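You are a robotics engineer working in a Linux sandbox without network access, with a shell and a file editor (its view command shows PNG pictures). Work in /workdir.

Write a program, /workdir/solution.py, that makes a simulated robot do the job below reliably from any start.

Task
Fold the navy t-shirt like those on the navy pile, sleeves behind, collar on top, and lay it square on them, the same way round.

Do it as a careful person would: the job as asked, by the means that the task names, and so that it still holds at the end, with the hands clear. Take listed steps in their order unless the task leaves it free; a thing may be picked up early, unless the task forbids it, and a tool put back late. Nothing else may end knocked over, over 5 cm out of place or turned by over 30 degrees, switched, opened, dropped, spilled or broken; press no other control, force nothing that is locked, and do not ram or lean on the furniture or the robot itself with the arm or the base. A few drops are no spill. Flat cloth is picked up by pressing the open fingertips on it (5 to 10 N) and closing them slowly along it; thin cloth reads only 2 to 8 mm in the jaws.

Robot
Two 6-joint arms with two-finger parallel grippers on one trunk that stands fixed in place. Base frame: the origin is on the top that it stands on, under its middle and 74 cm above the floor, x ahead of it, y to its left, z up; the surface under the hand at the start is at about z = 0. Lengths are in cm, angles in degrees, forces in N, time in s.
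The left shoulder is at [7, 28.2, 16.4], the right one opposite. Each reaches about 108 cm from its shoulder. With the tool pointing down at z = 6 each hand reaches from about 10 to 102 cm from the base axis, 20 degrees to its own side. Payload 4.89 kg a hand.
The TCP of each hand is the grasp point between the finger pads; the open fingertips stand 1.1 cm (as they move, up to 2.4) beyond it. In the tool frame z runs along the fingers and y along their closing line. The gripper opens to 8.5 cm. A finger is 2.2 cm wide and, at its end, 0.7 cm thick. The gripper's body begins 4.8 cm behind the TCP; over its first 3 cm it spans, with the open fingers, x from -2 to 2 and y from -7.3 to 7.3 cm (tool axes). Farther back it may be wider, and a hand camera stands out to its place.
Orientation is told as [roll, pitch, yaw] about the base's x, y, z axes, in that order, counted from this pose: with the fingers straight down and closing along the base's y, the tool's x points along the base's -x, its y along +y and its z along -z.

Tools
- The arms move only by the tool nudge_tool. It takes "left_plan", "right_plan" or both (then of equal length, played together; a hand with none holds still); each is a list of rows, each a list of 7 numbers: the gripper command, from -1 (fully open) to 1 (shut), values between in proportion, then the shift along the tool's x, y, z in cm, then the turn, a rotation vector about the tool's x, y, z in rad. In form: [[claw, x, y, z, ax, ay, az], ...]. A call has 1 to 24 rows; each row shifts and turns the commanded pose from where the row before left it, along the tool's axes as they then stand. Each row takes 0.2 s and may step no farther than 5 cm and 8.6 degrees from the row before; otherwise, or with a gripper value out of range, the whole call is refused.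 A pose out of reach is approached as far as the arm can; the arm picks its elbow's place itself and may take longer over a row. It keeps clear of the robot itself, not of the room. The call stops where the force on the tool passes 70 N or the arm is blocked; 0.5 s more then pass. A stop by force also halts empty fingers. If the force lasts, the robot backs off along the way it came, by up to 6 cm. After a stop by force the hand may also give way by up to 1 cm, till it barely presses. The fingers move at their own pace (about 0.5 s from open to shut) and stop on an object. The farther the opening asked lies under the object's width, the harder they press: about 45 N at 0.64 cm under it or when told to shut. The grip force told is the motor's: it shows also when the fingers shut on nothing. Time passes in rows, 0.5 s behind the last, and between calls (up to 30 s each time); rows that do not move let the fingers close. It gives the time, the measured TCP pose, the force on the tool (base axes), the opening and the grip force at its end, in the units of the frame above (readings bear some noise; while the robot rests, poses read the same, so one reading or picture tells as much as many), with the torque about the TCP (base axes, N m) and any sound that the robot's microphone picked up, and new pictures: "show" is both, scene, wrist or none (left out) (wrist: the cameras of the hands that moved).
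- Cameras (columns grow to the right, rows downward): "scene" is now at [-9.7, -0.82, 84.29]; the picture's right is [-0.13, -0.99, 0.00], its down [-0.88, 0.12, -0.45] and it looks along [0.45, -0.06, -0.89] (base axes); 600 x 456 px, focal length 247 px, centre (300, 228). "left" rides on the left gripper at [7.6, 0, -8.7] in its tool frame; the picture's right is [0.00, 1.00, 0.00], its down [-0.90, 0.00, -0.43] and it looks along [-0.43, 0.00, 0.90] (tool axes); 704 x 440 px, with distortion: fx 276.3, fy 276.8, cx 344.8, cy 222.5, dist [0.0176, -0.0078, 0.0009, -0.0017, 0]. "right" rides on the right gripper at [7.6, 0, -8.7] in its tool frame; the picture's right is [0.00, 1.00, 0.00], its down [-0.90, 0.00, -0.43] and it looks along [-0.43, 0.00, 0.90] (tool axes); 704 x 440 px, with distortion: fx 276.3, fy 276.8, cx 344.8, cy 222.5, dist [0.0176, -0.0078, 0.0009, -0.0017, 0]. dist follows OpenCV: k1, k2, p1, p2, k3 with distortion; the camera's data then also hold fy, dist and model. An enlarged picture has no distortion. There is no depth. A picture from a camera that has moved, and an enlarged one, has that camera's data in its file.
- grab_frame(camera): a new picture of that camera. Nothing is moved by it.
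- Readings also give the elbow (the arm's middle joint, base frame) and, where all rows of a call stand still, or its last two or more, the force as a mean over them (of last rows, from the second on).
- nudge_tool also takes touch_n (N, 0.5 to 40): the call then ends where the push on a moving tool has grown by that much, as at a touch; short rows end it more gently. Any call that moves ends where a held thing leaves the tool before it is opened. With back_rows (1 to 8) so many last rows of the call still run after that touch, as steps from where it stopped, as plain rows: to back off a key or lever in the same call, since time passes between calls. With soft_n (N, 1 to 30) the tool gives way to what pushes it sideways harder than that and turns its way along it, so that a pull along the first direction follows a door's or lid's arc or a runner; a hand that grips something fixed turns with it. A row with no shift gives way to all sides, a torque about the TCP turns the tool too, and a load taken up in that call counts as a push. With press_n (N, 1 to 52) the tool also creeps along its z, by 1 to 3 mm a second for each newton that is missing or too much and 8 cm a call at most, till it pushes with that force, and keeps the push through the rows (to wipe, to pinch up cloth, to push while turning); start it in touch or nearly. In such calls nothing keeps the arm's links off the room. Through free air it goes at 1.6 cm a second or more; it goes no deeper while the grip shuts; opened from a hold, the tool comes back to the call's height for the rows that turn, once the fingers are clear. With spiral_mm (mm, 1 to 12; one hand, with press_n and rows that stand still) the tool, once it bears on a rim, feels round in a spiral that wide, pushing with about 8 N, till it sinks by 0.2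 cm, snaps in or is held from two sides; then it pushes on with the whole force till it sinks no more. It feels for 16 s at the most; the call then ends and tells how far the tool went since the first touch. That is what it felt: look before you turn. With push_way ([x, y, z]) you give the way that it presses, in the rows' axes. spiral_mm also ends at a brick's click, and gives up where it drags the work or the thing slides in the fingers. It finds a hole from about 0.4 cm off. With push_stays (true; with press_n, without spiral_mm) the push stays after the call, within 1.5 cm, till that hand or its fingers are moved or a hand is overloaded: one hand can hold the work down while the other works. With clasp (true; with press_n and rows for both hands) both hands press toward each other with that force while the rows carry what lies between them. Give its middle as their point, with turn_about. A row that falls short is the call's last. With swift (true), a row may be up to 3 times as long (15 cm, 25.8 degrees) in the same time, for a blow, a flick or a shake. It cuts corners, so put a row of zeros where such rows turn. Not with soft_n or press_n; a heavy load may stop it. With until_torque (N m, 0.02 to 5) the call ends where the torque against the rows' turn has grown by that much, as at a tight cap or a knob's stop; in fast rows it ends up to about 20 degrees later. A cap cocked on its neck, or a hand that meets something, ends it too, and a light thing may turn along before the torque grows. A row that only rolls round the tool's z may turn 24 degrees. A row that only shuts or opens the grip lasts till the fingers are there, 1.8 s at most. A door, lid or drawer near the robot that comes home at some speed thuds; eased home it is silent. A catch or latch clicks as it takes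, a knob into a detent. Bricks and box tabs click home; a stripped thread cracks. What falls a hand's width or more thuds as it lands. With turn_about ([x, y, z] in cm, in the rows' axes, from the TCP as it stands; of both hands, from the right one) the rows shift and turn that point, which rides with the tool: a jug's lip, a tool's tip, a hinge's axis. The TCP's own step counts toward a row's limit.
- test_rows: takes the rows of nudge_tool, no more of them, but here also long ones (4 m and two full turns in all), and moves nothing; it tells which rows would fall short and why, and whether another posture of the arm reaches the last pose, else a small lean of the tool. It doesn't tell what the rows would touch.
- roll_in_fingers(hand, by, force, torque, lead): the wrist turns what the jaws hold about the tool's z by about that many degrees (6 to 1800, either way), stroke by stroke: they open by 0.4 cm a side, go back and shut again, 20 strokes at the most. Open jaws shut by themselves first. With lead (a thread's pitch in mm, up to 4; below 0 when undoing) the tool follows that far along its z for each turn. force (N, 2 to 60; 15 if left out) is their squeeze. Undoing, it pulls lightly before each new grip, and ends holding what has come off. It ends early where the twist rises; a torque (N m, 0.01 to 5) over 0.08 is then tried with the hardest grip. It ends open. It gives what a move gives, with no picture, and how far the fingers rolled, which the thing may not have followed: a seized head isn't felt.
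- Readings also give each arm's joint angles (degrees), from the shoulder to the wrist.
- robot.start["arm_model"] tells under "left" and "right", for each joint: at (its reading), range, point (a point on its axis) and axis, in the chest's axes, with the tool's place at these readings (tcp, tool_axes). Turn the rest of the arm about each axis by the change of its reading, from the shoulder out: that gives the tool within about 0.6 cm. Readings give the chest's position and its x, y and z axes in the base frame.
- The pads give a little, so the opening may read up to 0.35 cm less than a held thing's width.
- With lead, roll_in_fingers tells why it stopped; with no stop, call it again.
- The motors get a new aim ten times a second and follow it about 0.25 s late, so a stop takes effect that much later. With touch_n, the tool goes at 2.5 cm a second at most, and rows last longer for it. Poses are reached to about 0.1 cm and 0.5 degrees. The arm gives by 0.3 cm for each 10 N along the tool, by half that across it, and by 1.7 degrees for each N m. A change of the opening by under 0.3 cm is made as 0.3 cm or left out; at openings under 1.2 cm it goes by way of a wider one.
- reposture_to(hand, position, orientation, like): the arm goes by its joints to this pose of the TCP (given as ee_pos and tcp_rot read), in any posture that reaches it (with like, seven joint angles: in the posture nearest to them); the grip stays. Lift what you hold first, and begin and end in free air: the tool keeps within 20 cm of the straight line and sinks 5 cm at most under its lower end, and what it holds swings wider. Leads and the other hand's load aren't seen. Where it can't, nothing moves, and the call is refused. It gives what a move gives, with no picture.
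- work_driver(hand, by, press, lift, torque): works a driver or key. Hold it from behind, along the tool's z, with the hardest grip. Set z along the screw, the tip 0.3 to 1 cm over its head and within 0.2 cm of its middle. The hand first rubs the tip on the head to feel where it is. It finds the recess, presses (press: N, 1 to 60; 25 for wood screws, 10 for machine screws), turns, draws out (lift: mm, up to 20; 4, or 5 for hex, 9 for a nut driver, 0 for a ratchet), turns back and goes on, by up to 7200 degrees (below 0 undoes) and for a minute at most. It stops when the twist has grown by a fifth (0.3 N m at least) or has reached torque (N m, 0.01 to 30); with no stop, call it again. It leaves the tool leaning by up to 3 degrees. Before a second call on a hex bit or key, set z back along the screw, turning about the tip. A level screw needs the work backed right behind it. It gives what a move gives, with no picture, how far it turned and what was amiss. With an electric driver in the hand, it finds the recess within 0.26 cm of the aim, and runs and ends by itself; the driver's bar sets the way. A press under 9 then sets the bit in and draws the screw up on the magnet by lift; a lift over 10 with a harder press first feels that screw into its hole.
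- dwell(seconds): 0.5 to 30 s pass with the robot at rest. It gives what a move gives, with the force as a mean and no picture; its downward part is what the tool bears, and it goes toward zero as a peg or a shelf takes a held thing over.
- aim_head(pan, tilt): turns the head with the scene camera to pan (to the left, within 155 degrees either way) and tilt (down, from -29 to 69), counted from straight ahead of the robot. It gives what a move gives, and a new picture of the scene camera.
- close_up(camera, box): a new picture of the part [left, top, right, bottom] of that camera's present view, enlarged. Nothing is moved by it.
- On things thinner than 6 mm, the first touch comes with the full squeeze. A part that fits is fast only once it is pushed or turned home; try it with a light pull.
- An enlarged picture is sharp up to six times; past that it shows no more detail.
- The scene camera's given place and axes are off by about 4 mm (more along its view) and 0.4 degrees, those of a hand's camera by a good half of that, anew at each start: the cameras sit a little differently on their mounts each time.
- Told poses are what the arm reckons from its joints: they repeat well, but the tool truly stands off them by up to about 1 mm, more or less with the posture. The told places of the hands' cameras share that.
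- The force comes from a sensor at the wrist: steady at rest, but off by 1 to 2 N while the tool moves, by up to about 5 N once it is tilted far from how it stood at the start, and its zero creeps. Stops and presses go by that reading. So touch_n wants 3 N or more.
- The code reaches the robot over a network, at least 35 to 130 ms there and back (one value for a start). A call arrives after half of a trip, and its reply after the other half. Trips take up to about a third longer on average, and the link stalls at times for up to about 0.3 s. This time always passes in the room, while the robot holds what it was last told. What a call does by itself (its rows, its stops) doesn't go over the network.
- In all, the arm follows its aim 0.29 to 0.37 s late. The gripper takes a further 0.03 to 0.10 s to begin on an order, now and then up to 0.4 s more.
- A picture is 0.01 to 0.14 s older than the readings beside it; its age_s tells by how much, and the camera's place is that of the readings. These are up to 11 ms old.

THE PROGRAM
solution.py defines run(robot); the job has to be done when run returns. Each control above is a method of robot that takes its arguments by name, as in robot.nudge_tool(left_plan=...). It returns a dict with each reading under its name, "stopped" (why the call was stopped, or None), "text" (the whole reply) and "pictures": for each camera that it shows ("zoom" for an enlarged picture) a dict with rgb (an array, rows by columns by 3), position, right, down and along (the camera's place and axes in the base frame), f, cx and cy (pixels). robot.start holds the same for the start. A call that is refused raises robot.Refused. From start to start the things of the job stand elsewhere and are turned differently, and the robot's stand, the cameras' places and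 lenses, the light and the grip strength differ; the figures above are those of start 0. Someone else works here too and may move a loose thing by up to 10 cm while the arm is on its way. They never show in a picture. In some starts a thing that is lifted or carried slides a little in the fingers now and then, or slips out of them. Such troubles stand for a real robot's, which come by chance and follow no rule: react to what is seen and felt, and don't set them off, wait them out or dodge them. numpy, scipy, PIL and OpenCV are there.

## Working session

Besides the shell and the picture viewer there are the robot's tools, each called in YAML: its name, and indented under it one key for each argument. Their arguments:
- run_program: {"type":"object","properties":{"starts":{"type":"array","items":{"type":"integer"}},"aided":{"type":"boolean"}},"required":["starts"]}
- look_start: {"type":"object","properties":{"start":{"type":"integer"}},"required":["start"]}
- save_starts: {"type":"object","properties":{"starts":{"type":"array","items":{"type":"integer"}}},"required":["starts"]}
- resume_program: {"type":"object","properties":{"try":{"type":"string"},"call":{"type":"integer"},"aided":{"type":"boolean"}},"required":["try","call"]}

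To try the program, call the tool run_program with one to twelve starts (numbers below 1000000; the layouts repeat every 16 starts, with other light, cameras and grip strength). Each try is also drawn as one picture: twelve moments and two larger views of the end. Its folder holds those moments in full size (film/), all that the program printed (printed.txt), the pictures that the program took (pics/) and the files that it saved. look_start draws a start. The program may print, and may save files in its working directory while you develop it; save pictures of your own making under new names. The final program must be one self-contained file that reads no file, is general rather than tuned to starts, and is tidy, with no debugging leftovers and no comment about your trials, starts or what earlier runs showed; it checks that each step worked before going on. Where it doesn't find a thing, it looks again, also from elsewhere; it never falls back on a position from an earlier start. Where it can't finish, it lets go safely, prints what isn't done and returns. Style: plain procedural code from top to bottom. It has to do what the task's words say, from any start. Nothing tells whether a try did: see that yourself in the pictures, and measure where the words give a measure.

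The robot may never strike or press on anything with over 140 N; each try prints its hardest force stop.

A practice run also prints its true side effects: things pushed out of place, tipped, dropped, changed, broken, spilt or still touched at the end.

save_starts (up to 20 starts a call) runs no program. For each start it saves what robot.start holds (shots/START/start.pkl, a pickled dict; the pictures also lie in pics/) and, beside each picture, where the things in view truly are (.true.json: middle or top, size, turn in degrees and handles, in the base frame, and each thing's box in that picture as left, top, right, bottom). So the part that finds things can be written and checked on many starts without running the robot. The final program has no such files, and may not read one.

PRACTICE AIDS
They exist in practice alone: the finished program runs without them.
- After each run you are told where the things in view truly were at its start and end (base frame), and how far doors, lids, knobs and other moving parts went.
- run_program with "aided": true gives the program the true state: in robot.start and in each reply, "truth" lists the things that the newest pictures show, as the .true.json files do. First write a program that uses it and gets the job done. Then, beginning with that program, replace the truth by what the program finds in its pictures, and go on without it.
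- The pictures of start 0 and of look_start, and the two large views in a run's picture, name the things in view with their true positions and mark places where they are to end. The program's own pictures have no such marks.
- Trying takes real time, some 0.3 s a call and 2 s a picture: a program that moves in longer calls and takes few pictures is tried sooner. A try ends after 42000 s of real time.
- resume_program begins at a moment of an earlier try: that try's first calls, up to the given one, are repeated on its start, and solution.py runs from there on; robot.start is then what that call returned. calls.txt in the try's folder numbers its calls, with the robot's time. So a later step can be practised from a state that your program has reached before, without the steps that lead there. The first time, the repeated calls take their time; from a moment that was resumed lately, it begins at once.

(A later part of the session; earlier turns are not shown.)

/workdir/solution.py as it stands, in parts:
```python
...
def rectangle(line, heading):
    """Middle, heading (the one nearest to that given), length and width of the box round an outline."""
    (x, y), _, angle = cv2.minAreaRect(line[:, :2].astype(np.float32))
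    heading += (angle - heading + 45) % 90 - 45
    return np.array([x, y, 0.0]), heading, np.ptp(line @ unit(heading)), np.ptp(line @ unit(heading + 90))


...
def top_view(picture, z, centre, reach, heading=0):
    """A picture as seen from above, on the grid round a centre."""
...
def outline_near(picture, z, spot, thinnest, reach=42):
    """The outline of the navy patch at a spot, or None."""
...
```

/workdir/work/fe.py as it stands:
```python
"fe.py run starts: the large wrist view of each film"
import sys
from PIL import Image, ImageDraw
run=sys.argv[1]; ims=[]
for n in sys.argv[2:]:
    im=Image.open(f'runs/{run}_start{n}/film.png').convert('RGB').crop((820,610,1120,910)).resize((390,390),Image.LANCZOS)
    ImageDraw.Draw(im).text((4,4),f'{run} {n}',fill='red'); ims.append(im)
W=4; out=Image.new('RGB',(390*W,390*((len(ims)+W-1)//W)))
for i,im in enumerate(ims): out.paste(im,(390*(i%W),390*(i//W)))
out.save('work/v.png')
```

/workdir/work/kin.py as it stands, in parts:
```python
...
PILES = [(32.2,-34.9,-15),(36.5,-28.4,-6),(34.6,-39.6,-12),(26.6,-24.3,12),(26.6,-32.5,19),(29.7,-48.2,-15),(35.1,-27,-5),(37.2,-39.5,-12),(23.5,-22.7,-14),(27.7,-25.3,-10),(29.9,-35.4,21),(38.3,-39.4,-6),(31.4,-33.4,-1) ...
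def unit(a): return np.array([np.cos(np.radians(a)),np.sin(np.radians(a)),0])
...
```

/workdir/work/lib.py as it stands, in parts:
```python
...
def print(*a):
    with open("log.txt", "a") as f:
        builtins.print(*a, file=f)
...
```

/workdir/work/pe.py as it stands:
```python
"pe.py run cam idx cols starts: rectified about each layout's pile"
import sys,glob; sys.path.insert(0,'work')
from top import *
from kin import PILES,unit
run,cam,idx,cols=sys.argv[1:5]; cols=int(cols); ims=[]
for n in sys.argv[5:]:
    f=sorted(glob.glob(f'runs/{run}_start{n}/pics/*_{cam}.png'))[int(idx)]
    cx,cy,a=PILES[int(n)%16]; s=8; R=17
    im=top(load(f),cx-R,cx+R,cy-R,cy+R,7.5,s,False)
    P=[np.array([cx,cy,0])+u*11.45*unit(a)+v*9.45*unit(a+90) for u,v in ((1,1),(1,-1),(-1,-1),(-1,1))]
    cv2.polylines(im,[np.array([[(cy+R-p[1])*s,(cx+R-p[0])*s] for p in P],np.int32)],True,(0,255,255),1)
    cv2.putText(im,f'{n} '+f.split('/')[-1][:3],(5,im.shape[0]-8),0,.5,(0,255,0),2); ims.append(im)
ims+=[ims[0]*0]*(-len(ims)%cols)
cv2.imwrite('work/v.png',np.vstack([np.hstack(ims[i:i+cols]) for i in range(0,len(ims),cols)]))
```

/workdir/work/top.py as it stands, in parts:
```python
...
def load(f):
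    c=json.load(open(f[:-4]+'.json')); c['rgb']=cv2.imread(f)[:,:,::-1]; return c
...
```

run_program:
  starts: [208,209,210,211,212,213,214,215,216,217,218,219]

```text
start 208: the program ran to its end; ended at 142 s after 73 calls; force stops 0; side effects: none; picture: runs/058_start208/film.png
truly, at the start (base frame, cm): navy t-shirt middle [38.1, 2.0, 0.2], its own corners (two of the hem, then the upper outer ends) [[15.0, -14.7, 0.2], [15.0, 18.6, 0.2], [49.6, 27.2, 0.3], [49.6, -23.2, 0.3]], the middle of its top edge [58.4, 2.0, 0.2], 100% lying open; folded red t-shirt middle [36.5, 40.8, 3.1], turned -89.0 degrees; folded red t-shirt middle [36.9, 40.1, 1.0], turned -91.0 degrees; mailing bags pack middle [62.5, 45.0, 1.8], turned -90.0 degrees; folded navy t-shirt middle [32.2, -34.9, 5.2], turned -105.0 degrees; tissue paper pack middle [62.5, -41.0, 1.8], turned -90.0 degrees; folded navy t-shirt middle [32.0, -35.4, 3.1], turned -103.0 degrees; folded navy t-shirt middle [32.4, -35.9, 1.0], turned -106.0 degrees
truly, at the end (base frame, cm): navy t-shirt middle [31.2, -34.3, 7.4], its own corners (two of the hem, then the upper outer ends) [[41.1, -33.1, 7.2], [38.5, -40.2, 7.3], [33.3, -30.4, 7.8], [33.1, -39.3, 7.2]], the middle of its top edge [42.0, -37.3, 6.6], 27% lying open; folded navy t-shirt middle [32.3, -34.9, 5.2], turned -105.0 degrees; folded navy t-shirt middle [32.0, -35.4, 3.1], turned -103.0 degrees; folded navy t-shirt middle [32.4, -35.9, 1.0], turned -106.0 degrees; tissue paper pack middle [62.5, -41.0, 1.8], turned -90.0 degrees

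start 209: the program ran to its end; ended at 160 s after 89 calls; force stops 0; side effects: none; picture: runs/058_start209/film.png
truly, at the start (base frame, cm): navy t-shirt middle [38.1, 12.0, 0.2], its own corners (two of the hem, then the upper outer ends) [[15.0, -4.7, 0.2], [15.0, 28.6, 0.2], [49.6, 37.2, 0.3], [49.6, -13.2, 0.3]], the middle of its top edge [58.4, 12.0, 0.2], 100% lying open; mailing bags pack middle [62.5, 55.0, 1.8], turned -90.0 degrees; folded red t-shirt middle [36.5, 50.8, 3.1], turned -89.0 degrees; folded red t-shirt middle [36.9, 50.1, 1.0], turned -91.0 degrees; tissue paper pack middle [62.5, -31.0, 1.8], turned -90.0 degrees; folded navy t-shirt middle [36.5, -28.4, 5.2], turned -96.0 degrees; folded navy t-shirt middle [36.3, -28.8, 3.1], turned -95.0 degrees; folded navy t-shirt middle [36.8, -29.6, 1.0], turned -98.0 degrees
truly, at the end (base frame, cm): navy t-shirt middle [35.2, -28.2, 7.4], its own corners (two of the hem, then the upper outer ends) [[45.1, -27.3, 7.8], [43.8, -32.6, 7.3], [37.2, -25.2, 8.3], [38.2, -34.1, 7.1]], the middle of its top edge [46.3, -28.2, 6.9], 27% lying open; folded navy t-shirt middle [36.5, -28.4, 5.2], turned -97.0 degrees; folded navy t-shirt middle [36.3, -28.8, 3.1], turned -95.0 degrees; folded navy t-shirt middle [36.8, -29.6, 1.0], turned -98.0 degrees; tissue paper pack middle [62.5, -31.0, 1.8], turned -90.0 degrees; lens cleaner bottle middle [61.8, -67.0, 21.4], turned -70.0 degrees

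start 210: the program ran to its end; ended at 140 s after 74 calls; force stops 0; side effects: none; picture: runs/058_start210/film.png
truly, at the start (base frame, cm): navy t-shirt middle [38.1, 2.0, 0.2], its own corners (two of the hem, then the upper outer ends) [[15.0, -14.7, 0.2], [15.0, 18.6, 0.2], [49.6, 27.2, 0.3], [49.6, -23.2, 0.3]], the middle of its top edge [58.4, 2.0, 0.2], 100% lying open; mailing bags pack middle [62.5, 45.0, 1.8], turned -90.0 degrees; folded red t-shirt middle [36.5, 40.8, 3.1], turned -89.0 degrees; folded red t-shirt middle [36.9, 40.1, 1.0], turned -91.0 degrees; tissue paper pack middle [62.5, -41.0, 1.8], turned -90.0 degrees; folded navy t-shirt middle [34.6, -39.6, 5.2], turned -102.0 degrees; folded navy t-shirt middle [34.4, -40.2, 3.1], turned -101.0 degrees; folded navy t-shirt middle [34.8, -40.7, 1.0], turned -103.0 degrees
truly, at the end (base frame, cm): navy t-shirt middle [33.4, -39.5, 7.5], its own corners (two of the hem, then the upper outer ends) [[43.1, -38.2, 7.3], [40.6, -43.5, 7.6], [34.7, -35.6, 7.9], [36.6, -44.2, 7.2]], the middle of its top edge [44.6, -41.4, 6.4], 28% lying open; folded navy t-shirt middle [34.6, -39.6, 5.2], turned -102.0 degrees; folded navy t-shirt middle [34.4, -40.2, 3.1], turned -101.0 degrees; folded navy t-shirt middle [34.8, -40.7, 1.0], turned -103.0 degrees; tissue paper pack middle [62.5, -41.0, 1.8], turned -90.0 degrees; lens cleaner bottle middle [61.8, -77.0, 21.4], turned -70.0 degrees; microfibre lens cloth middle [28.1, -81.2, 16.1], its own corners [[18.3, -72.8, 16.2], [19.6, -90.5, 16.1], [37.3, -89.3, 16.2], [36.0, -71.7, 16.1]], 100% lying open

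start 211: the program ran to its end; ended at 150 s after 78 calls; force stops 0; side effects: none; picture: runs/058_start211/film.png
truly, at the start (base frame, cm): navy t-shirt middle [38.1, 12.0, 0.2], its own corners (two of the hem, then the upper outer ends) [[15.0, -4.7, 0.2], [15.0, 28.6, 0.2], [49.6, 37.2, 0.3], [49.6, -13.2, 0.3]], the middle of its top edge [58.4, 12.0, 0.2], 100% lying open; folded red t-shirt middle [36.5, 50.8, 3.1], turned -89.0 degrees; folded red t-shirt middle [36.9, 50.1, 1.0], turned -91.0 degrees; mailing bags pack middle [62.5, 55.0, 1.8], turned -90.0 degrees; tissue paper pack middle [62.5, -31.0, 1.8], turned -90.0 degrees
truly, at the end (base frame, cm): navy t-shirt middle [25.4, -24.5, 7.4], its own corners (two of the hem, then the upper outer ends) [[34.0, -20.0, 7.5], [34.7, -25.8, 7.4], [26.8, -19.1, 7.6], [30.4, -28.4, 7.2]], the middle of its top edge [36.2, -22.7, 6.4], 27% lying open; folded navy t-shirt middle [26.6, -24.3, 5.2], turned -78.0 degrees; folded navy t-shirt middle [26.6, -23.9, 3.1], turned -77.0 degrees; folded navy t-shirt middle [27.3, -24.2, 1.0], turned -80.0 degrees; tissue paper pack middle [62.5, -31.0, 1.8], turned -90.0 degrees

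start 212: the program ran to its end; ended at 147 s after 76 calls; force stops 0; side effects: none; picture: runs/058_start212/film.png
truly, at the start (base frame, cm): navy t-shirt middle [38.1, 7.0, 0.2], its own corners (two of the hem, then the upper outer ends) [[15.0, -9.7, 0.2], [15.0, 23.6, 0.2], [49.6, 32.2, 0.3], [49.6, -18.2, 0.3]], the middle of its top edge [58.4, 7.0, 0.2], 100% lying open; mailing bags pack middle [62.5, 50.0, 1.8], turned -90.0 degrees; tissue paper pack middle [62.5, -36.0, 1.8], turned -90.0 degrees; folded red t-shirt middle [36.5, 45.8, 3.1], turned -89.0 degrees; folded red t-shirt middle [36.9, 45.1, 1.0], turned -91.0 degrees; folded navy t-shirt middle [26.6, -32.5, 5.2], turned -71.0 degrees; folded navy t-shirt middle [26.5, -32.7, 3.1], turned -70.0 degrees; folded navy t-shirt middle [27.3, -32.8, 1.0], turned -72.0 degrees
truly, at the end (base frame, cm): navy t-shirt middle [26.5, -32.1, 7.5], its own corners (two of the hem, then the upper outer ends) [[34.6, -27.6, 7.6], [37.2, -34.3, 7.0], [27.5, -26.9, 8.0], [31.2, -36.5, 7.3]], the middle of its top edge [36.6, -28.8, 6.4], 27% lying open; folded navy t-shirt middle [26.6, -32.5, 5.2], turned -71.0 degrees; folded navy t-shirt middle [26.5, -32.7, 3.1], turned -70.0 degrees; folded navy t-shirt middle [27.3, -32.8, 1.0], turned -72.0 degrees; tissue paper pack middle [62.5, -36.0, 1.8], turned -90.0 degrees

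start 213: the program ran to its end; ended at 150 s after 80 calls; force stops 0; side effects: none; picture: runs/058_start213/film.png
truly, at the start (base frame, cm): navy t-shirt middle [38.1, -8.0, 0.2], its own corners (two of the hem, then the upper outer ends) [[15.0, -24.7, 0.2], [15.0, 8.6, 0.2], [49.6, 17.2, 0.3], [49.6, -33.2, 0.3]], the middle of its top edge [58.4, -8.0, 0.2], 100% lying open; mailing bags pack middle [62.5, 35.0, 1.8], turned -90.0 degrees; tissue paper pack middle [62.5, -51.0, 1.8], turned -90.0 degrees; folded red t-shirt middle [36.5, 30.8, 3.1], turned -89.0 degrees; folded red t-shirt middle [36.9, 30.1, 1.0], turned -91.0 degrees; folded navy t-shirt middle [29.7, -48.2, 5.2], turned -105.0 degrees; folded navy t-shirt middle [29.4, -48.6, 3.1], turned -103.0 degrees; folded navy t-shirt middle [29.9, -49.1, 1.0], turned -106.0 degrees
truly, at the end (base frame, cm): navy t-shirt middle [29.2, -47.7, 7.4], its own corners (two of the hem, then the upper outer ends) [[39.6, -47.1, 7.9], [37.7, -53.9, 7.7], [30.9, -43.4, 7.8], [30.4, -52.5, 7.1]], the middle of its top edge [39.4, -51.1, 7.6], 27% lying open; folded navy t-shirt middle [29.7, -48.2, 5.2], turned -105.0 degrees; folded navy t-shirt middle [29.4, -48.6, 3.1], turned -103.0 degrees; folded navy t-shirt middle [29.9, -49.1, 1.0], turned -106.0 degrees; tissue paper pack middle [62.5, -51.0, 1.8], turned -90.0 degrees

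start 214: the program ran to its end; ended at 156 s after 88 calls; force stops 0; side effects: none; picture: runs/058_start214/film.png
truly, at the start (base frame, cm): navy t-shirt middle [38.1, 12.0, 0.2], its own corners (two of the hem, then the upper outer ends) [[15.0, -4.7, 0.2], [15.0, 28.6, 0.2], [49.6, 37.2, 0.3], [49.6, -13.2, 0.3]], the middle of its top edge [58.4, 12.0, 0.2], 100% lying open; mailing bags pack middle [62.5, 55.0, 1.8], turned -90.0 degrees; folded red t-shirt middle [36.5, 50.8, 3.1], turned -89.0 degrees; tissue paper pack middle [62.5, -31.0, 1.8], turned -90.0 degrees; folded navy t-shirt middle [35.1, -27.0, 5.2], turned -95.0 degrees; folded red t-shirt middle [36.9, 50.1, 1.0], turned -91.0 degrees; folded navy t-shirt middle [34.9, -27.3, 3.1], turned -94.0 degrees; folded navy t-shirt middle [35.4, -28.1, 1.0], turned -97.0 degrees
truly, at the end (base frame, cm): navy t-shirt middle [34.0, -27.3, 7.5], its own corners (two of the hem, then the upper outer ends) [[43.2, -26.1, 7.1], [42.7, -31.7, 7.2], [35.8, -23.8, 7.6], [37.6, -32.4, 7.2]], the middle of its top edge [45.0, -27.7, 6.4], 26% lying open; folded navy t-shirt middle [35.1, -27.0, 5.2], turned -95.0 degrees; folded navy t-shirt middle [34.9, -27.3, 3.1], turned -94.0 degrees; folded navy t-shirt middle [35.4, -28.1, 1.0], turned -97.0 degrees; tissue paper pack middle [62.5, -31.0, 1.8], turned -90.0 degrees; lens cleaner bottle middle [61.8, -67.0, 21.4], turned -70.0 degrees

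start 215: the program ran to its end; ended at 153 s after 74 calls; force stops 0; side effects: none; picture: runs/058_start215/film.png
truly, at the start (base frame, cm): navy t-shirt middle [38.1, 2.0, 0.2], its own corners (two of the hem, then the upper outer ends) [[15.0, -14.7, 0.2], [15.0, 18.6, 0.2], [49.6, 27.2, 0.3], [49.6, -23.2, 0.3]], the middle of its top edge [58.4, 2.0, 0.2], 100% lying open; folded red t-shirt middle [36.5, 40.8, 3.1], turned -89.0 degrees; folded navy t-shirt middle [37.2, -39.5, 5.2], turned -102.0 degrees; folded red t-shirt middle [36.9, 40.1, 1.0], turned -91.0 degrees; mailing bags pack middle [62.5, 45.0, 1.8], turned -90.0 degrees; tissue paper pack middle [62.5, -41.0, 1.8], turned -90.0 degrees; folded navy t-shirt middle [37.0, -40.1, 3.1], turned -101.0 degrees; folded navy t-shirt middle [37.4, -40.6, 1.0], turned -104.0 degrees
truly, at the end (base frame, cm): navy t-shirt middle [35.7, -39.0, 7.3], its own corners (two of the hem, then the upper outer ends) [[45.3, -37.2, 7.1], [43.1, -43.6, 7.1], [38.2, -34.0, 7.6], [39.5, -44.0, 7.5]], the middle of its top edge [46.9, -41.4, 6.4], 28% lying open; folded navy t-shirt middle [37.2, -39.5, 5.2], turned -102.0 degrees; folded navy t-shirt middle [37.0, -40.1, 3.1], turned -101.0 degrees; folded navy t-shirt middle [37.4, -40.6, 1.0], turned -104.0 degrees; tissue paper pack middle [62.5, -41.0, 1.8], turned -90.0 degrees; lens cleaner pump middle [61.8, -77.0, 28.0], slid to -0.0 (shut 0.0, open 0.6); lens cleaner bottle middle [61.8, -77.0, 21.4], turned -70.0 degrees
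truly, parts that move: lens cleaner pump slides from 0 (shut) to 6 (open) mm: -0 at the start, -0 to -0 on the way, -0 at the end

start 216: the program ran to its end; ended at 145 s after 81 calls; force stops 0; side effects: none; picture: runs/058_start216/film.png
truly, at the start (base frame, cm): navy t-shirt middle [38.1, 12.0, 0.2], its own corners (two of the hem, then the upper outer ends) [[15.0, -4.7, 0.2], [15.0, 28.6, 0.2], [49.6, 37.2, 0.3], [49.6, -13.2, 0.3]], the middle of its top edge [58.4, 12.0, 0.2], 100% lying open; folded red t-shirt middle [36.5, 50.8, 3.1], turned -89.0 degrees; mailing bags pack middle [62.5, 55.0, 1.8], turned -90.0 degrees; folded red t-shirt middle [36.9, 50.1, 1.0], turned -91.0 degrees; folded navy t-shirt middle [23.5, -22.7, 5.2], turned -104.0 degrees; folded navy t-shirt middle [23.3, -23.3, 3.1], turned -103.0 degrees; folded navy t-shirt middle [23.7, -23.8, 1.0], turned -105.0 degrees; tissue paper pack middle [62.5, -31.0, 1.8], turned -90.0 degrees
truly, at the end (base frame, cm): navy t-shirt middle [23.1, -22.6, 7.4], its own corners (two of the hem, then the upper outer ends) [[33.4, -21.3, 7.3], [30.2, -28.0, 7.1], [24.6, -18.2, 7.9], [25.8, -27.7, 7.1]], the middle of its top edge [33.9, -25.8, 6.4], 28% lying open; folded navy t-shirt middle [23.5, -22.8, 5.2], turned -104.0 degrees; folded navy t-shirt middle [23.3, -23.3, 3.1], turned -103.0 degrees; folded navy t-shirt middle [23.7, -23.8, 1.0], turned -105.0 degrees; tissue paper pack middle [62.5, -31.0, 1.8], turned -90.0 degrees

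start 217: the program ran to its end; ended at 143 s after 78 calls; force stops 0; side effects: none; picture: runs/058_start217/film.png
truly, at the start (base frame, cm): navy t-shirt middle [38.1, 12.0, 0.2], its own corners (two of the hem, then the upper outer ends) [[15.0, -4.7, 0.2], [15.0, 28.6, 0.2], [49.6, 37.2, 0.3], [49.6, -13.2, 0.3]], the middle of its top edge [58.4, 12.0, 0.2], 100% lying open; folded red t-shirt middle [36.5, 50.8, 3.1], turned -89.0 degrees; folded red t-shirt middle [36.9, 50.1, 1.0], turned -91.0 degrees; mailing bags pack middle [62.5, 55.0, 1.8], turned -90.0 degrees; tissue paper pack middle [62.5, -31.0, 1.8], turned -90.0 degrees; folded navy t-shirt middle [27.7, -25.3, 5.2], turned -100.0 degrees; folded navy t-shirt middle [27.5, -25.9, 3.1], turned -99.0 degrees
truly, at the end (base frame, cm): navy t-shirt middle [26.9, -24.7, 7.4], its own corners (two of the hem, then the upper outer ends) [[36.9, -23.6, 7.7], [34.8, -28.9, 7.5], [28.7, -20.3, 7.6], [30.1, -29.7, 7.7]], the middle of its top edge [37.7, -26.7, 6.5], 27% lying open; folded navy t-shirt middle [27.7, -25.3, 5.2], turned -100.0 degrees; folded navy t-shirt middle [27.5, -25.9, 3.1], turned -99.0 degrees; folded navy t-shirt middle [28.0, -26.5, 1.0], turned -102.0 degrees; tissue paper pack middle [62.5, -31.0, 1.8], turned -90.0 degrees

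start 218: the program ran to its end; ended at 143 s after 73 calls; force stops 0; side effects: none; picture: runs/058_start218/film.png
truly, at the start (base frame, cm): navy t-shirt middle [38.1, 2.0, 0.2], its own corners (two of the hem, then the upper outer ends) [[15.0, -14.7, 0.2], [15.0, 18.6, 0.2], [49.6, 27.2, 0.3], [49.6, -23.2, 0.3]], the middle of its top edge [58.4, 2.0, 0.2], 100% lying open; tissue paper pack middle [62.5, -41.0, 1.8], turned -90.0 degrees; mailing bags pack middle [62.5, 45.0, 1.8], turned -90.0 degrees; folded navy t-shirt middle [29.9, -35.4, 5.2], turned -69.0 degrees; folded navy t-shirt middle [29.8, -35.7, 3.1], turned -68.0 degrees; folded navy t-shirt middle [30.6, -35.8, 1.0], turned -70.0 degrees; folded red t-shirt middle [36.5, 40.8, 3.1], turned -89.0 degrees; folded red t-shirt middle [36.9, 40.1, 1.0], turned -91.0 degrees
truly, at the end (base frame, cm): navy t-shirt middle [28.7, -35.7, 7.4], its own corners (two of the hem, then the upper outer ends) [[36.5, -28.1, 7.3], [38.3, -35.4, 7.2], [26.9, -32.0, 8.3], [33.5, -37.2, 6.7]], the middle of its top edge [38.7, -31.6, 6.4], 28% lying open; folded navy t-shirt middle [29.9, -35.4, 5.2], turned -69.0 degrees; folded navy t-shirt middle [29.8, -35.7, 3.1], turned -68.0 degrees; folded navy t-shirt middle [30.6, -35.8, 1.0], turned -70.0 degrees; tissue paper pack middle [62.5, -41.0, 1.8], turned -90.0 degrees

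start 219: the program ran to its end; ended at 152 s after 79 calls; force stops 0; side effects: none; picture: runs/058_start219/film.png
truly, at the start (base frame, cm): navy t-shirt middle [38.1, -3.0, 0.2], its own corners (two of the hem, then the upper outer ends) [[15.0, -19.7, 0.2], [15.0, 13.6, 0.2], [49.6, 22.2, 0.3], [49.6, -28.2, 0.3]], the middle of its top edge [58.4, -3.0, 0.2], 100% lying open; tissue paper pack middle [62.5, -46.0, 1.8], turned -90.0 degrees; folded navy t-shirt middle [38.3, -39.4, 5.2], turned -96.0 degrees; mailing bags pack middle [62.5, 40.0, 1.8], turned -90.0 degrees; folded navy t-shirt middle [38.1, -39.9, 3.1], turned -95.0 degrees; folded red t-shirt middle [36.5, 35.8, 3.1], turned -89.0 degrees; folded red t-shirt middle [36.9, 35.1, 1.0], turned -91.0 degrees; folded navy t-shirt middle [38.6, -40.7, 1.0], turned -98.0 degrees
truly, at the end (base frame, cm): navy t-shirt middle [37.0, -38.6, 7.5], its own corners (two of the hem, then the upper outer ends) [[46.0, -36.2, 7.2], [45.5, -42.3, 7.0], [39.9, -33.9, 7.6], [41.1, -42.9, 7.4]], the middle of its top edge [48.1, -40.5, 6.4], 27% lying open; folded navy t-shirt middle [38.3, -39.5, 5.2], turned -96.0 degrees; folded navy t-shirt middle [38.1, -39.9, 3.1], turned -95.0 degrees; folded navy t-shirt middle [38.6, -40.7, 1.0], turned -98.0 degrees; tissue paper pack middle [62.5, -46.0, 1.8], turned -90.0 degrees
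```

```bash
cd /workdir; md5sum solution.py; S="208 209 210 211 212 213 214 215 216 217 218 219"; for s in $S; do echo "$s: $(cat runs/058_start$s/printed.txt | tr '\n' ' ' | cut -c1-200) pics $(ls runs/058_start$s/pics | wc -l)"; done; python3 work/fe.py 058 $S; cp work/v.png work/v1.png; python3 work/pe.py 058 right -1 4 $S
```

```text
33e5df754d8a75e52630bf52944e779c  solution.py
208:  pics 88
209:  pics 96
210:  pics 88
211:  pics 88
212:  pics 88
213:  pics 88
214:  pics 96
215:  pics 88
216:  pics 88
217:  pics 88
218:  pics 88
219:  pics 92
```

View /workdir/work/v.png

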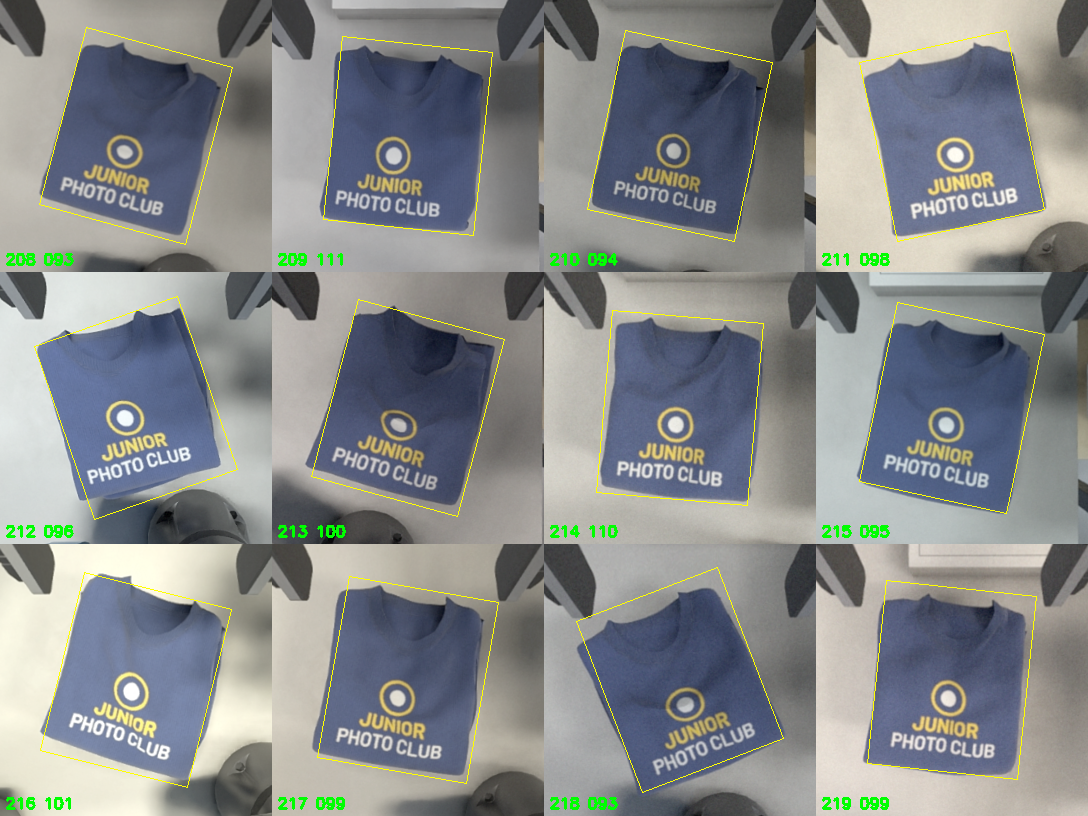

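View /workdir/work/v1.png

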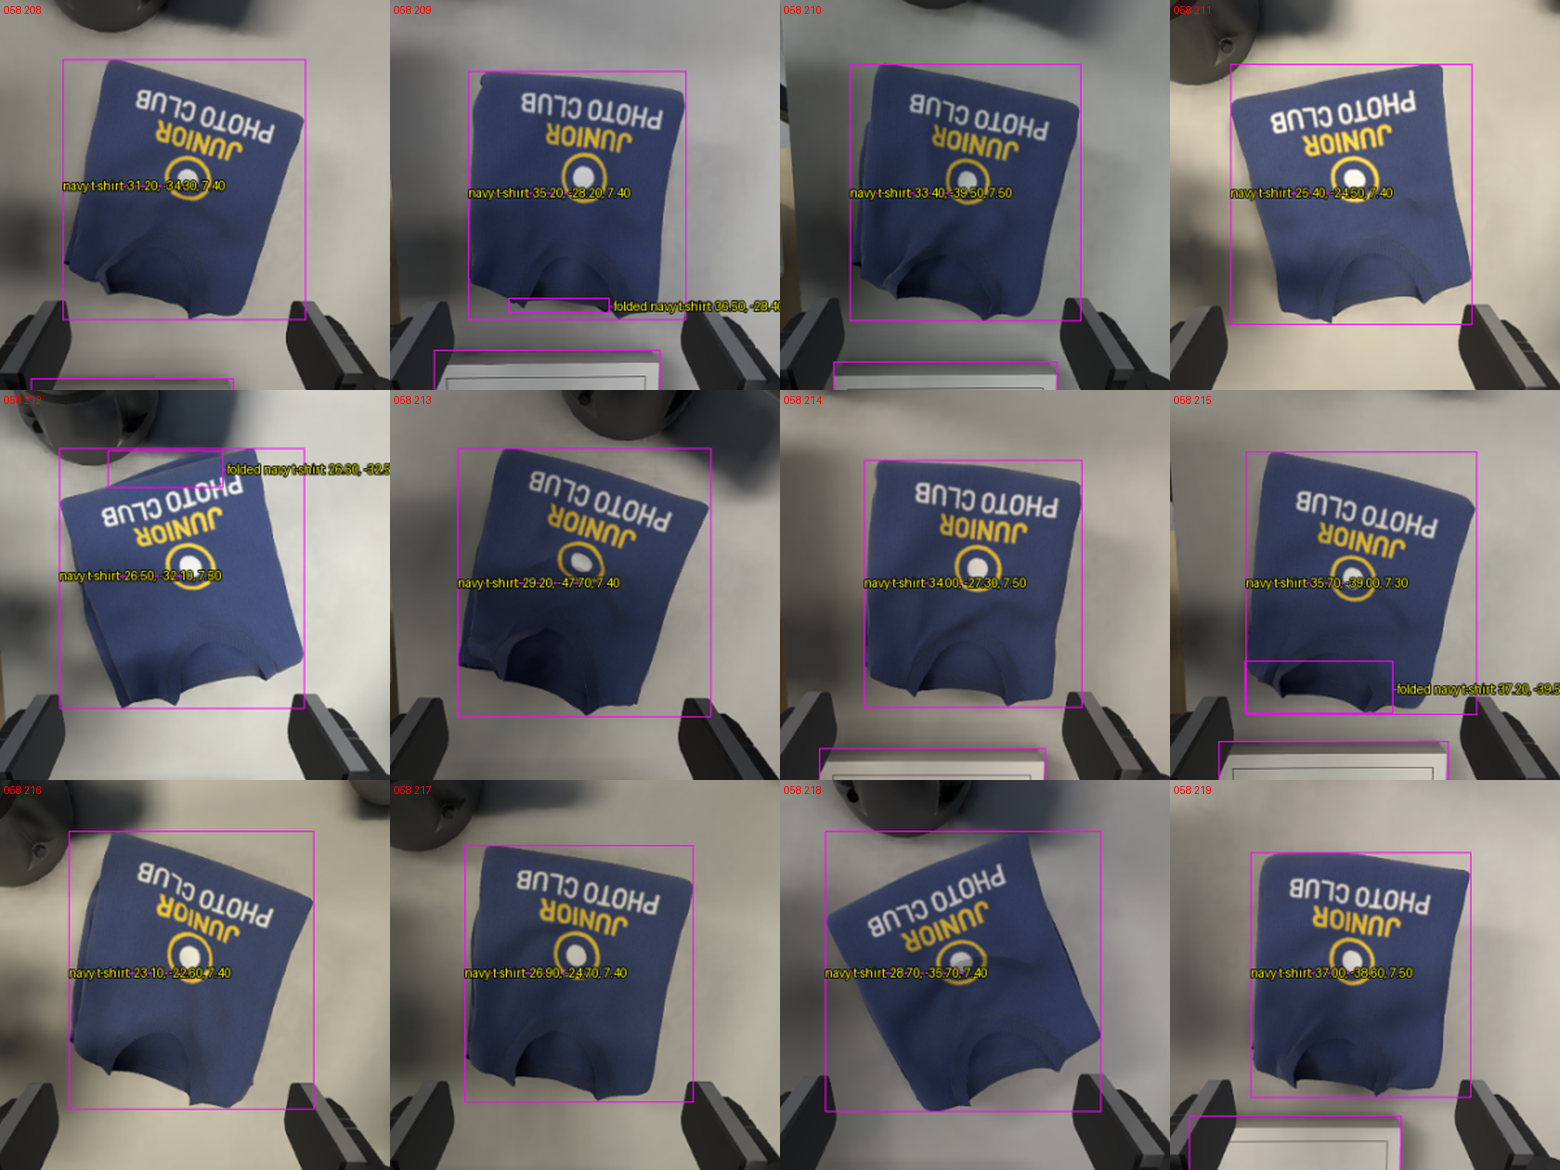

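```bash
cd /workdir; cat work/top.py | head -30; cat > work/me.py <<'E'
"me.py run starts: the edges of the end outline in the true pile's frame, from the last two right-camera pictures"
import sys,glob,json; sys.path.insert(0,'work'); sys.path.insert(0,'.')
import numpy as np, cv2
from top import load
from kin import PILES,unit
import importlib.util
sp=importlib.util.spec_from_file_location('sol',f'runs/{sys.argv[1]}_start{sys.argv[2]}/solution.py'); S=importlib.util.module_from_spec(sp); sp.loader.exec_module(S)
def pic(f):
    d=json.load(open(f[:-4]+'.json')); d={k:(np.array(v) if isinstance(v,list) else v) for k,v in d.items()}
    d['rgb']=cv2.imread(f)[...,::-1]; return d
ims=[]
for n in sys.argv[2:]:
    fs=sorted(glob.glob(f'runs/{sys.argv[1]}_start{n}/pics/*_right.png'))
    cx,cy,a=PILES[int(n)%16]; c=np.array([cx,cy,0.])
    p=pic(fs[-1]); line=S.outline_near(p,7.5,c,0.5)
    u,v=(line-c)@unit(a),(line-c)@unit(a+90)
    m,h,L,W=S.rectangle(line,a)
    print(n,'off pile edges: near %+.1f far %+.1f left %+.1f right %+.1f'%(-u.min()-11.45,u.max()-11.45,v.max()-9.45,-v.min()-9.45),'size %.1f x %.1f turn %+.1f'%(L,W,h-a))
    S.CELL=0.06; t=S.top_view(p,7.5,c,15,a); S.CELL=0.15
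    t=np.ascontiguousarray(np.clip(t*1.25,0,255)[::-1,::-1,::-1].astype(np.uint8))
    q=lambda x:int(round((15+x)/0.06))
    cv2.rectangle(t,(q(-9.45),q(-11.45)),(q(9.45),q(11.45)),(0,255,255),1)
    cv2.rectangle(t,(q(-6.95),q(-8.95)),(q(6.95),q(8.95)),(0,0,255),1)
    cv2.putText(t,n,(5,20),0,.7,(0,255,0),2); ims.append(cv2.resize(t,(400,400),interpolation=cv2.INTER_AREA))
ims+=[ims[0]*0]*(-len(ims)%4)
cv2.imwrite('work/v.png',np.vstack([np.hstack(ims[i:i+4]) for i in range(0,len(ims),4)]))
E
python3 work/me.py 058 208 209 210 211 212 213 214 215 216 217 218 219; rm -rf runs/058*/__pycache__; for s in 208 209 214 219; do echo $s; awk '/^[0-9]/{printf "%s:%s%s ", $1,$2,($4=="nudge_tool"?"":"("substr($4,1,4)")")}' runs/058_start$s/calls.txt; echo; done
```

```text
import sys,json,cv2,numpy as np
def load(f):
    c=json.load(open(f[:-4]+'.json')); c['rgb']=cv2.imread(f)[:,:,::-1]; return c
def project(c,P):
    d=P-np.array(c['position']); z=d@np.array(c['along']); x=d@np.array(c['right'])/z; y=d@np.array(c['down'])/z
    if 'dist' in c:
        k1,k2,p1,p2,k3=c['dist']; r=x*x+y*y; g=1+k1*r+k2*r*r+k3*r**3
        x,y=x*g+2*p1*x*y+p2*(r+2*x*x),y*g+p1*(r+2*y*y)+2*p2*x*y
        x=np.where(r>3,1e4,x)
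    return np.where(z>0,c['cx']+c['f']*x,-1e4),c['cy']+c.get('fy',c['f'])*y
def top(c,x0,x1,y0,y1,z=0.4,s=10,grid=True):
    X,Y=np.meshgrid(x1-np.arange(int((x1-x0)*s))/s,y1-np.arange(int((y1-y0)*s))/s,indexing='ij')
    u,v=project(c,np.dstack([X,Y,np.full_like(X,z)]))
    im=cv2.remap(np.ascontiguousarray(c['rgb'][:,:,::-1]),(u-.5).astype('f4'),(v-.5).astype('f4'),cv2.INTER_LINEAR)
    im=(255*(im/255.)**0.7).astype(np.uint8)
    if grid:
        for x in range(int(np.ceil(x0/5))*5,int(x1)+1,5):
            cv2.putText(im,str(x),(0,int((x1-x)*s)+4),0,.4,(0,0,255),1)
            for y in range(int(np.ceil(y0/5))*5,int(y1)+1,5):
                cv2.circle(im,(int((y1-y)*s),int((x1-x)*s)),1,(0,255,255),-1)
        for y in range(int(np.ceil(y0/5))*5,int(y1)+1,5): cv2.putText(im,str(y),(int((y1-y)*s)-8,12),0,.4,(0,0,255),1)
    return im
if __name__=='__main__':
    x0,x1,y0,y1,z,s=map(float,sys.argv[1].split(',')); cols=int(sys.argv[2])
    ims=[]
    for f in sys.argv[3:]:
        im=top(load(f),x0,x1,y0,y1,z,s); cv2.putText(im,f.split('/')[1][:3]+' '+f.split('/')[-1][:-4],(25,im.shape[0]-8),0,.5,(0,255,0),2); ims.append(im)
    ims+=[ims[0]*0]*(-len(ims)%cols)
    cv2.imwrite('work/v.png',np.vstack([np.hstack(ims[i:i+cols]) for i in range(0,len(ims),cols)]))
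208 off pile edges: near -0.9 far -0.9 left +0.3 right -0.8 size 20.9 x 18.4 turn -1.3
209 off pile edges: near -0.1 far -1.1 left +0.6 right -0.4 size 21.6 x 19.0 turn -0.0
210 off pile edges: near -0.7 far -0.8 left +0.1 right +0.2 size 21.5 x 19.0 turn +0.8
211 off pile edges: near -0.1 far -0.9 left +0.2 right +0.1 size 21.7 x 19.2 turn -0.9
212 off pile edges: near -1.4 far +0.4 left +0.9 right -0.1 size 21.6 x 19.1 turn -3.1
213 off pile edges: near -0.9 far +0.1 left +1.0 right -0.5 size 22.0 x 19.3 turn -1.7
214 off pile edges: near -0.5 far -0.9 left -0.3 right +0.4 size 21.5 x 18.8 turn -1.2
215 off pile edges: near +0.3 far -1.2 left +0.3 right -0.0 size 21.9 x 19.3 turn +1.1
216 off pile edges: near -1.0 far +0.7 left +0.5 right +0.4 size 22.2 x 19.6 turn -2.8
217 off pile edges: near -0.6 far -0.7 left +0.9 right -0.6 size 21.6 x 19.2 turn +0.2
218 off pile edges: near +0.5 far -1.4 left +1.1 right +0.3 size 22.1 x 19.8 turn +1.8
219 off pile edges: near +0.2 far -1.5 left +0.5 right -0.7 size 21.6 x 18.7 turn -0.1
208
1:2.6 2:4.1 3:7.5 4:10.6 5:11.9 6:12.1(test) 7:16.6 8:18.4 9:20.5 10:22.3 11:24.0 12:26.2 13:27.5 14:30.2 15:32.6 16:33.9 17:36.1 18:36.2(test) 19:40.2 20:41.2 21:43.3 22:45.9 23:47.6 24:49.8 25:51.1 26:53.8 27:56.2 28:57.5 29:60.7 30:60.8(test) 31:63.9 32:64.9 33:67.5 34:70.6 35:72.6 36:74.5 37:75.9 38:77.2 39:79.9 40:82.3 41:84.3 42:87.2 43:89.5 44:91.2 45:93.4 46:95.5 47:96.7 48:98.0 49:101.3 50:101.4(grab) 51:101.6(test) 52:105.1 53:106.0 54:108.7 55:110.8 56:113.1 57:113.1(grab) 58:113.3(test) 59:115.5 60:117.8 61:119.5 62:121.7 63:124.0 64:125.7 65:127.7 66:129.2 67:130.2 68:131.6 69:134.3 70:136.7 71:138.0 72:140.8 73:142.3 
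209
1:3.3 2:4.9 3:8.2 4:11.4 5:12.8 6:12.9(test) 7:13.0(test) 8:13.0(test) 9:13.1(test) 10:17.0 11:18.0 12:20.2 13:21.5 14:22.4 15:26.0 16:26.1(test) 17:26.1(test) 18:26.2(test) 19:26.3(test) 20:26.3(test) 21:30.2 22:31.3 23:33.4 24:35.3 25:37.1 26:39.4 27:40.8 28:43.6 29:46.1 30:47.4 31:50.0 32:50.1(test) 33:54.2 34:55.2 35:58.0 36:60.0 37:61.7 38:64.2 39:65.6 40:68.4 41:71.6 42:72.9 43:76.0 44:76.2(test) 45:76.2(test) 46:79.4 47:80.7 48:82.8 49:85.2 50:87.3 51:89.3 52:90.8 53:92.2 54:94.9 55:98.1 56:99.4 57:101.8 58:104.2 59:105.9 60:108.3 61:110.4 62:111.6 63:112.6 64:113.9 65:117.3 66:117.5(grab) 67:117.7(test) 68:121.4 69:122.5 70:125.2 71:127.4 72:129.8 73:129.8(grab) 74:130.0(test) 75:132.3 76:134.5 77:136.4 78:138.7 79:140.9 80:142.6 81:144.1 82:145.7 83:146.8 84:148.3 85:151.0 86:154.2 87:155.6 88:158.7 89:160.3 
214
1:3.2 2:4.7 3:8.1 4:11.2 5:12.5 6:12.6(test) 7:12.7(test) 8:12.8(test) 9:12.8(test) 10:16.4 11:17.4 12:19.4 13:20.6 14:21.5 15:24.9 16:25.0(test) 17:25.1(test) 18:25.1(test) 19:25.2(test) 20:28.9 21:29.8 22:31.8 23:33.6 24:35.3 25:37.5 26:39.0 27:41.8 28:44.2 29:45.5 30:47.8 31:48.0(test) 32:52.6 33:53.6 34:55.6 35:58.3 36:59.9 37:62.1 38:63.4 39:66.1 40:69.1 41:70.3 42:73.3 43:73.5(test) 44:73.6(test) 45:76.8 46:78.5 47:80.6 48:83.6 49:85.7 50:87.5 51:89.1 52:90.5 53:93.3 54:95.7 55:97.0 56:99.8 57:102.1 58:103.8 59:106.0 60:108.0 61:109.1 62:109.9 63:111.2 64:114.5 65:114.6(grab) 66:114.8(test) 67:118.3 68:119.2 69:121.8 70:124.0 71:126.4 72:126.4(grab) 73:126.6(test) 74:128.7 75:130.7 76:132.4 77:134.5 78:136.6 79:138.2 80:140.2 81:141.7 82:142.7 83:144.5 84:147.2 85:149.6 86:150.8 87:154.0 88:155.5 
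219
1:2.3 2:3.9 3:7.5 4:10.6 5:11.9 6:12.0(test) 7:15.8 8:16.8 9:18.9 10:20.7 11:22.4 12:24.7 13:26.0 14:28.6 15:31.7 16:33.0 17:35.3 18:38.8 19:40.5 20:41.7 21:44.8 22:44.9(test) 23:48.8 24:49.7 25:51.8 26:53.7 27:55.4 28:57.7 29:59.0 30:61.7 31:64.2 32:66.1 33:69.1 34:69.3(test) 35:72.3 36:73.3 37:75.4 38:77.6 39:79.7 40:81.5 41:83.0 42:84.3 43:87.0 44:90.0 45:91.3 46:93.4 47:95.7 48:97.4 49:99.7 50:101.7 51:102.8 52:103.7 53:105.0 54:108.1 55:108.2(grab) 56:108.4(test) 57:112.1 58:113.1 59:115.8 60:117.6 61:120.0 62:120.0(grab) 63:120.2(test) 64:122.9 65:124.9 66:126.7 67:128.9 68:131.0 69:132.7 70:135.2 71:136.7 72:137.7 73:139.6 74:142.3 75:145.4 76:146.5 77:147.4 78:150.4 79:152.0 
```

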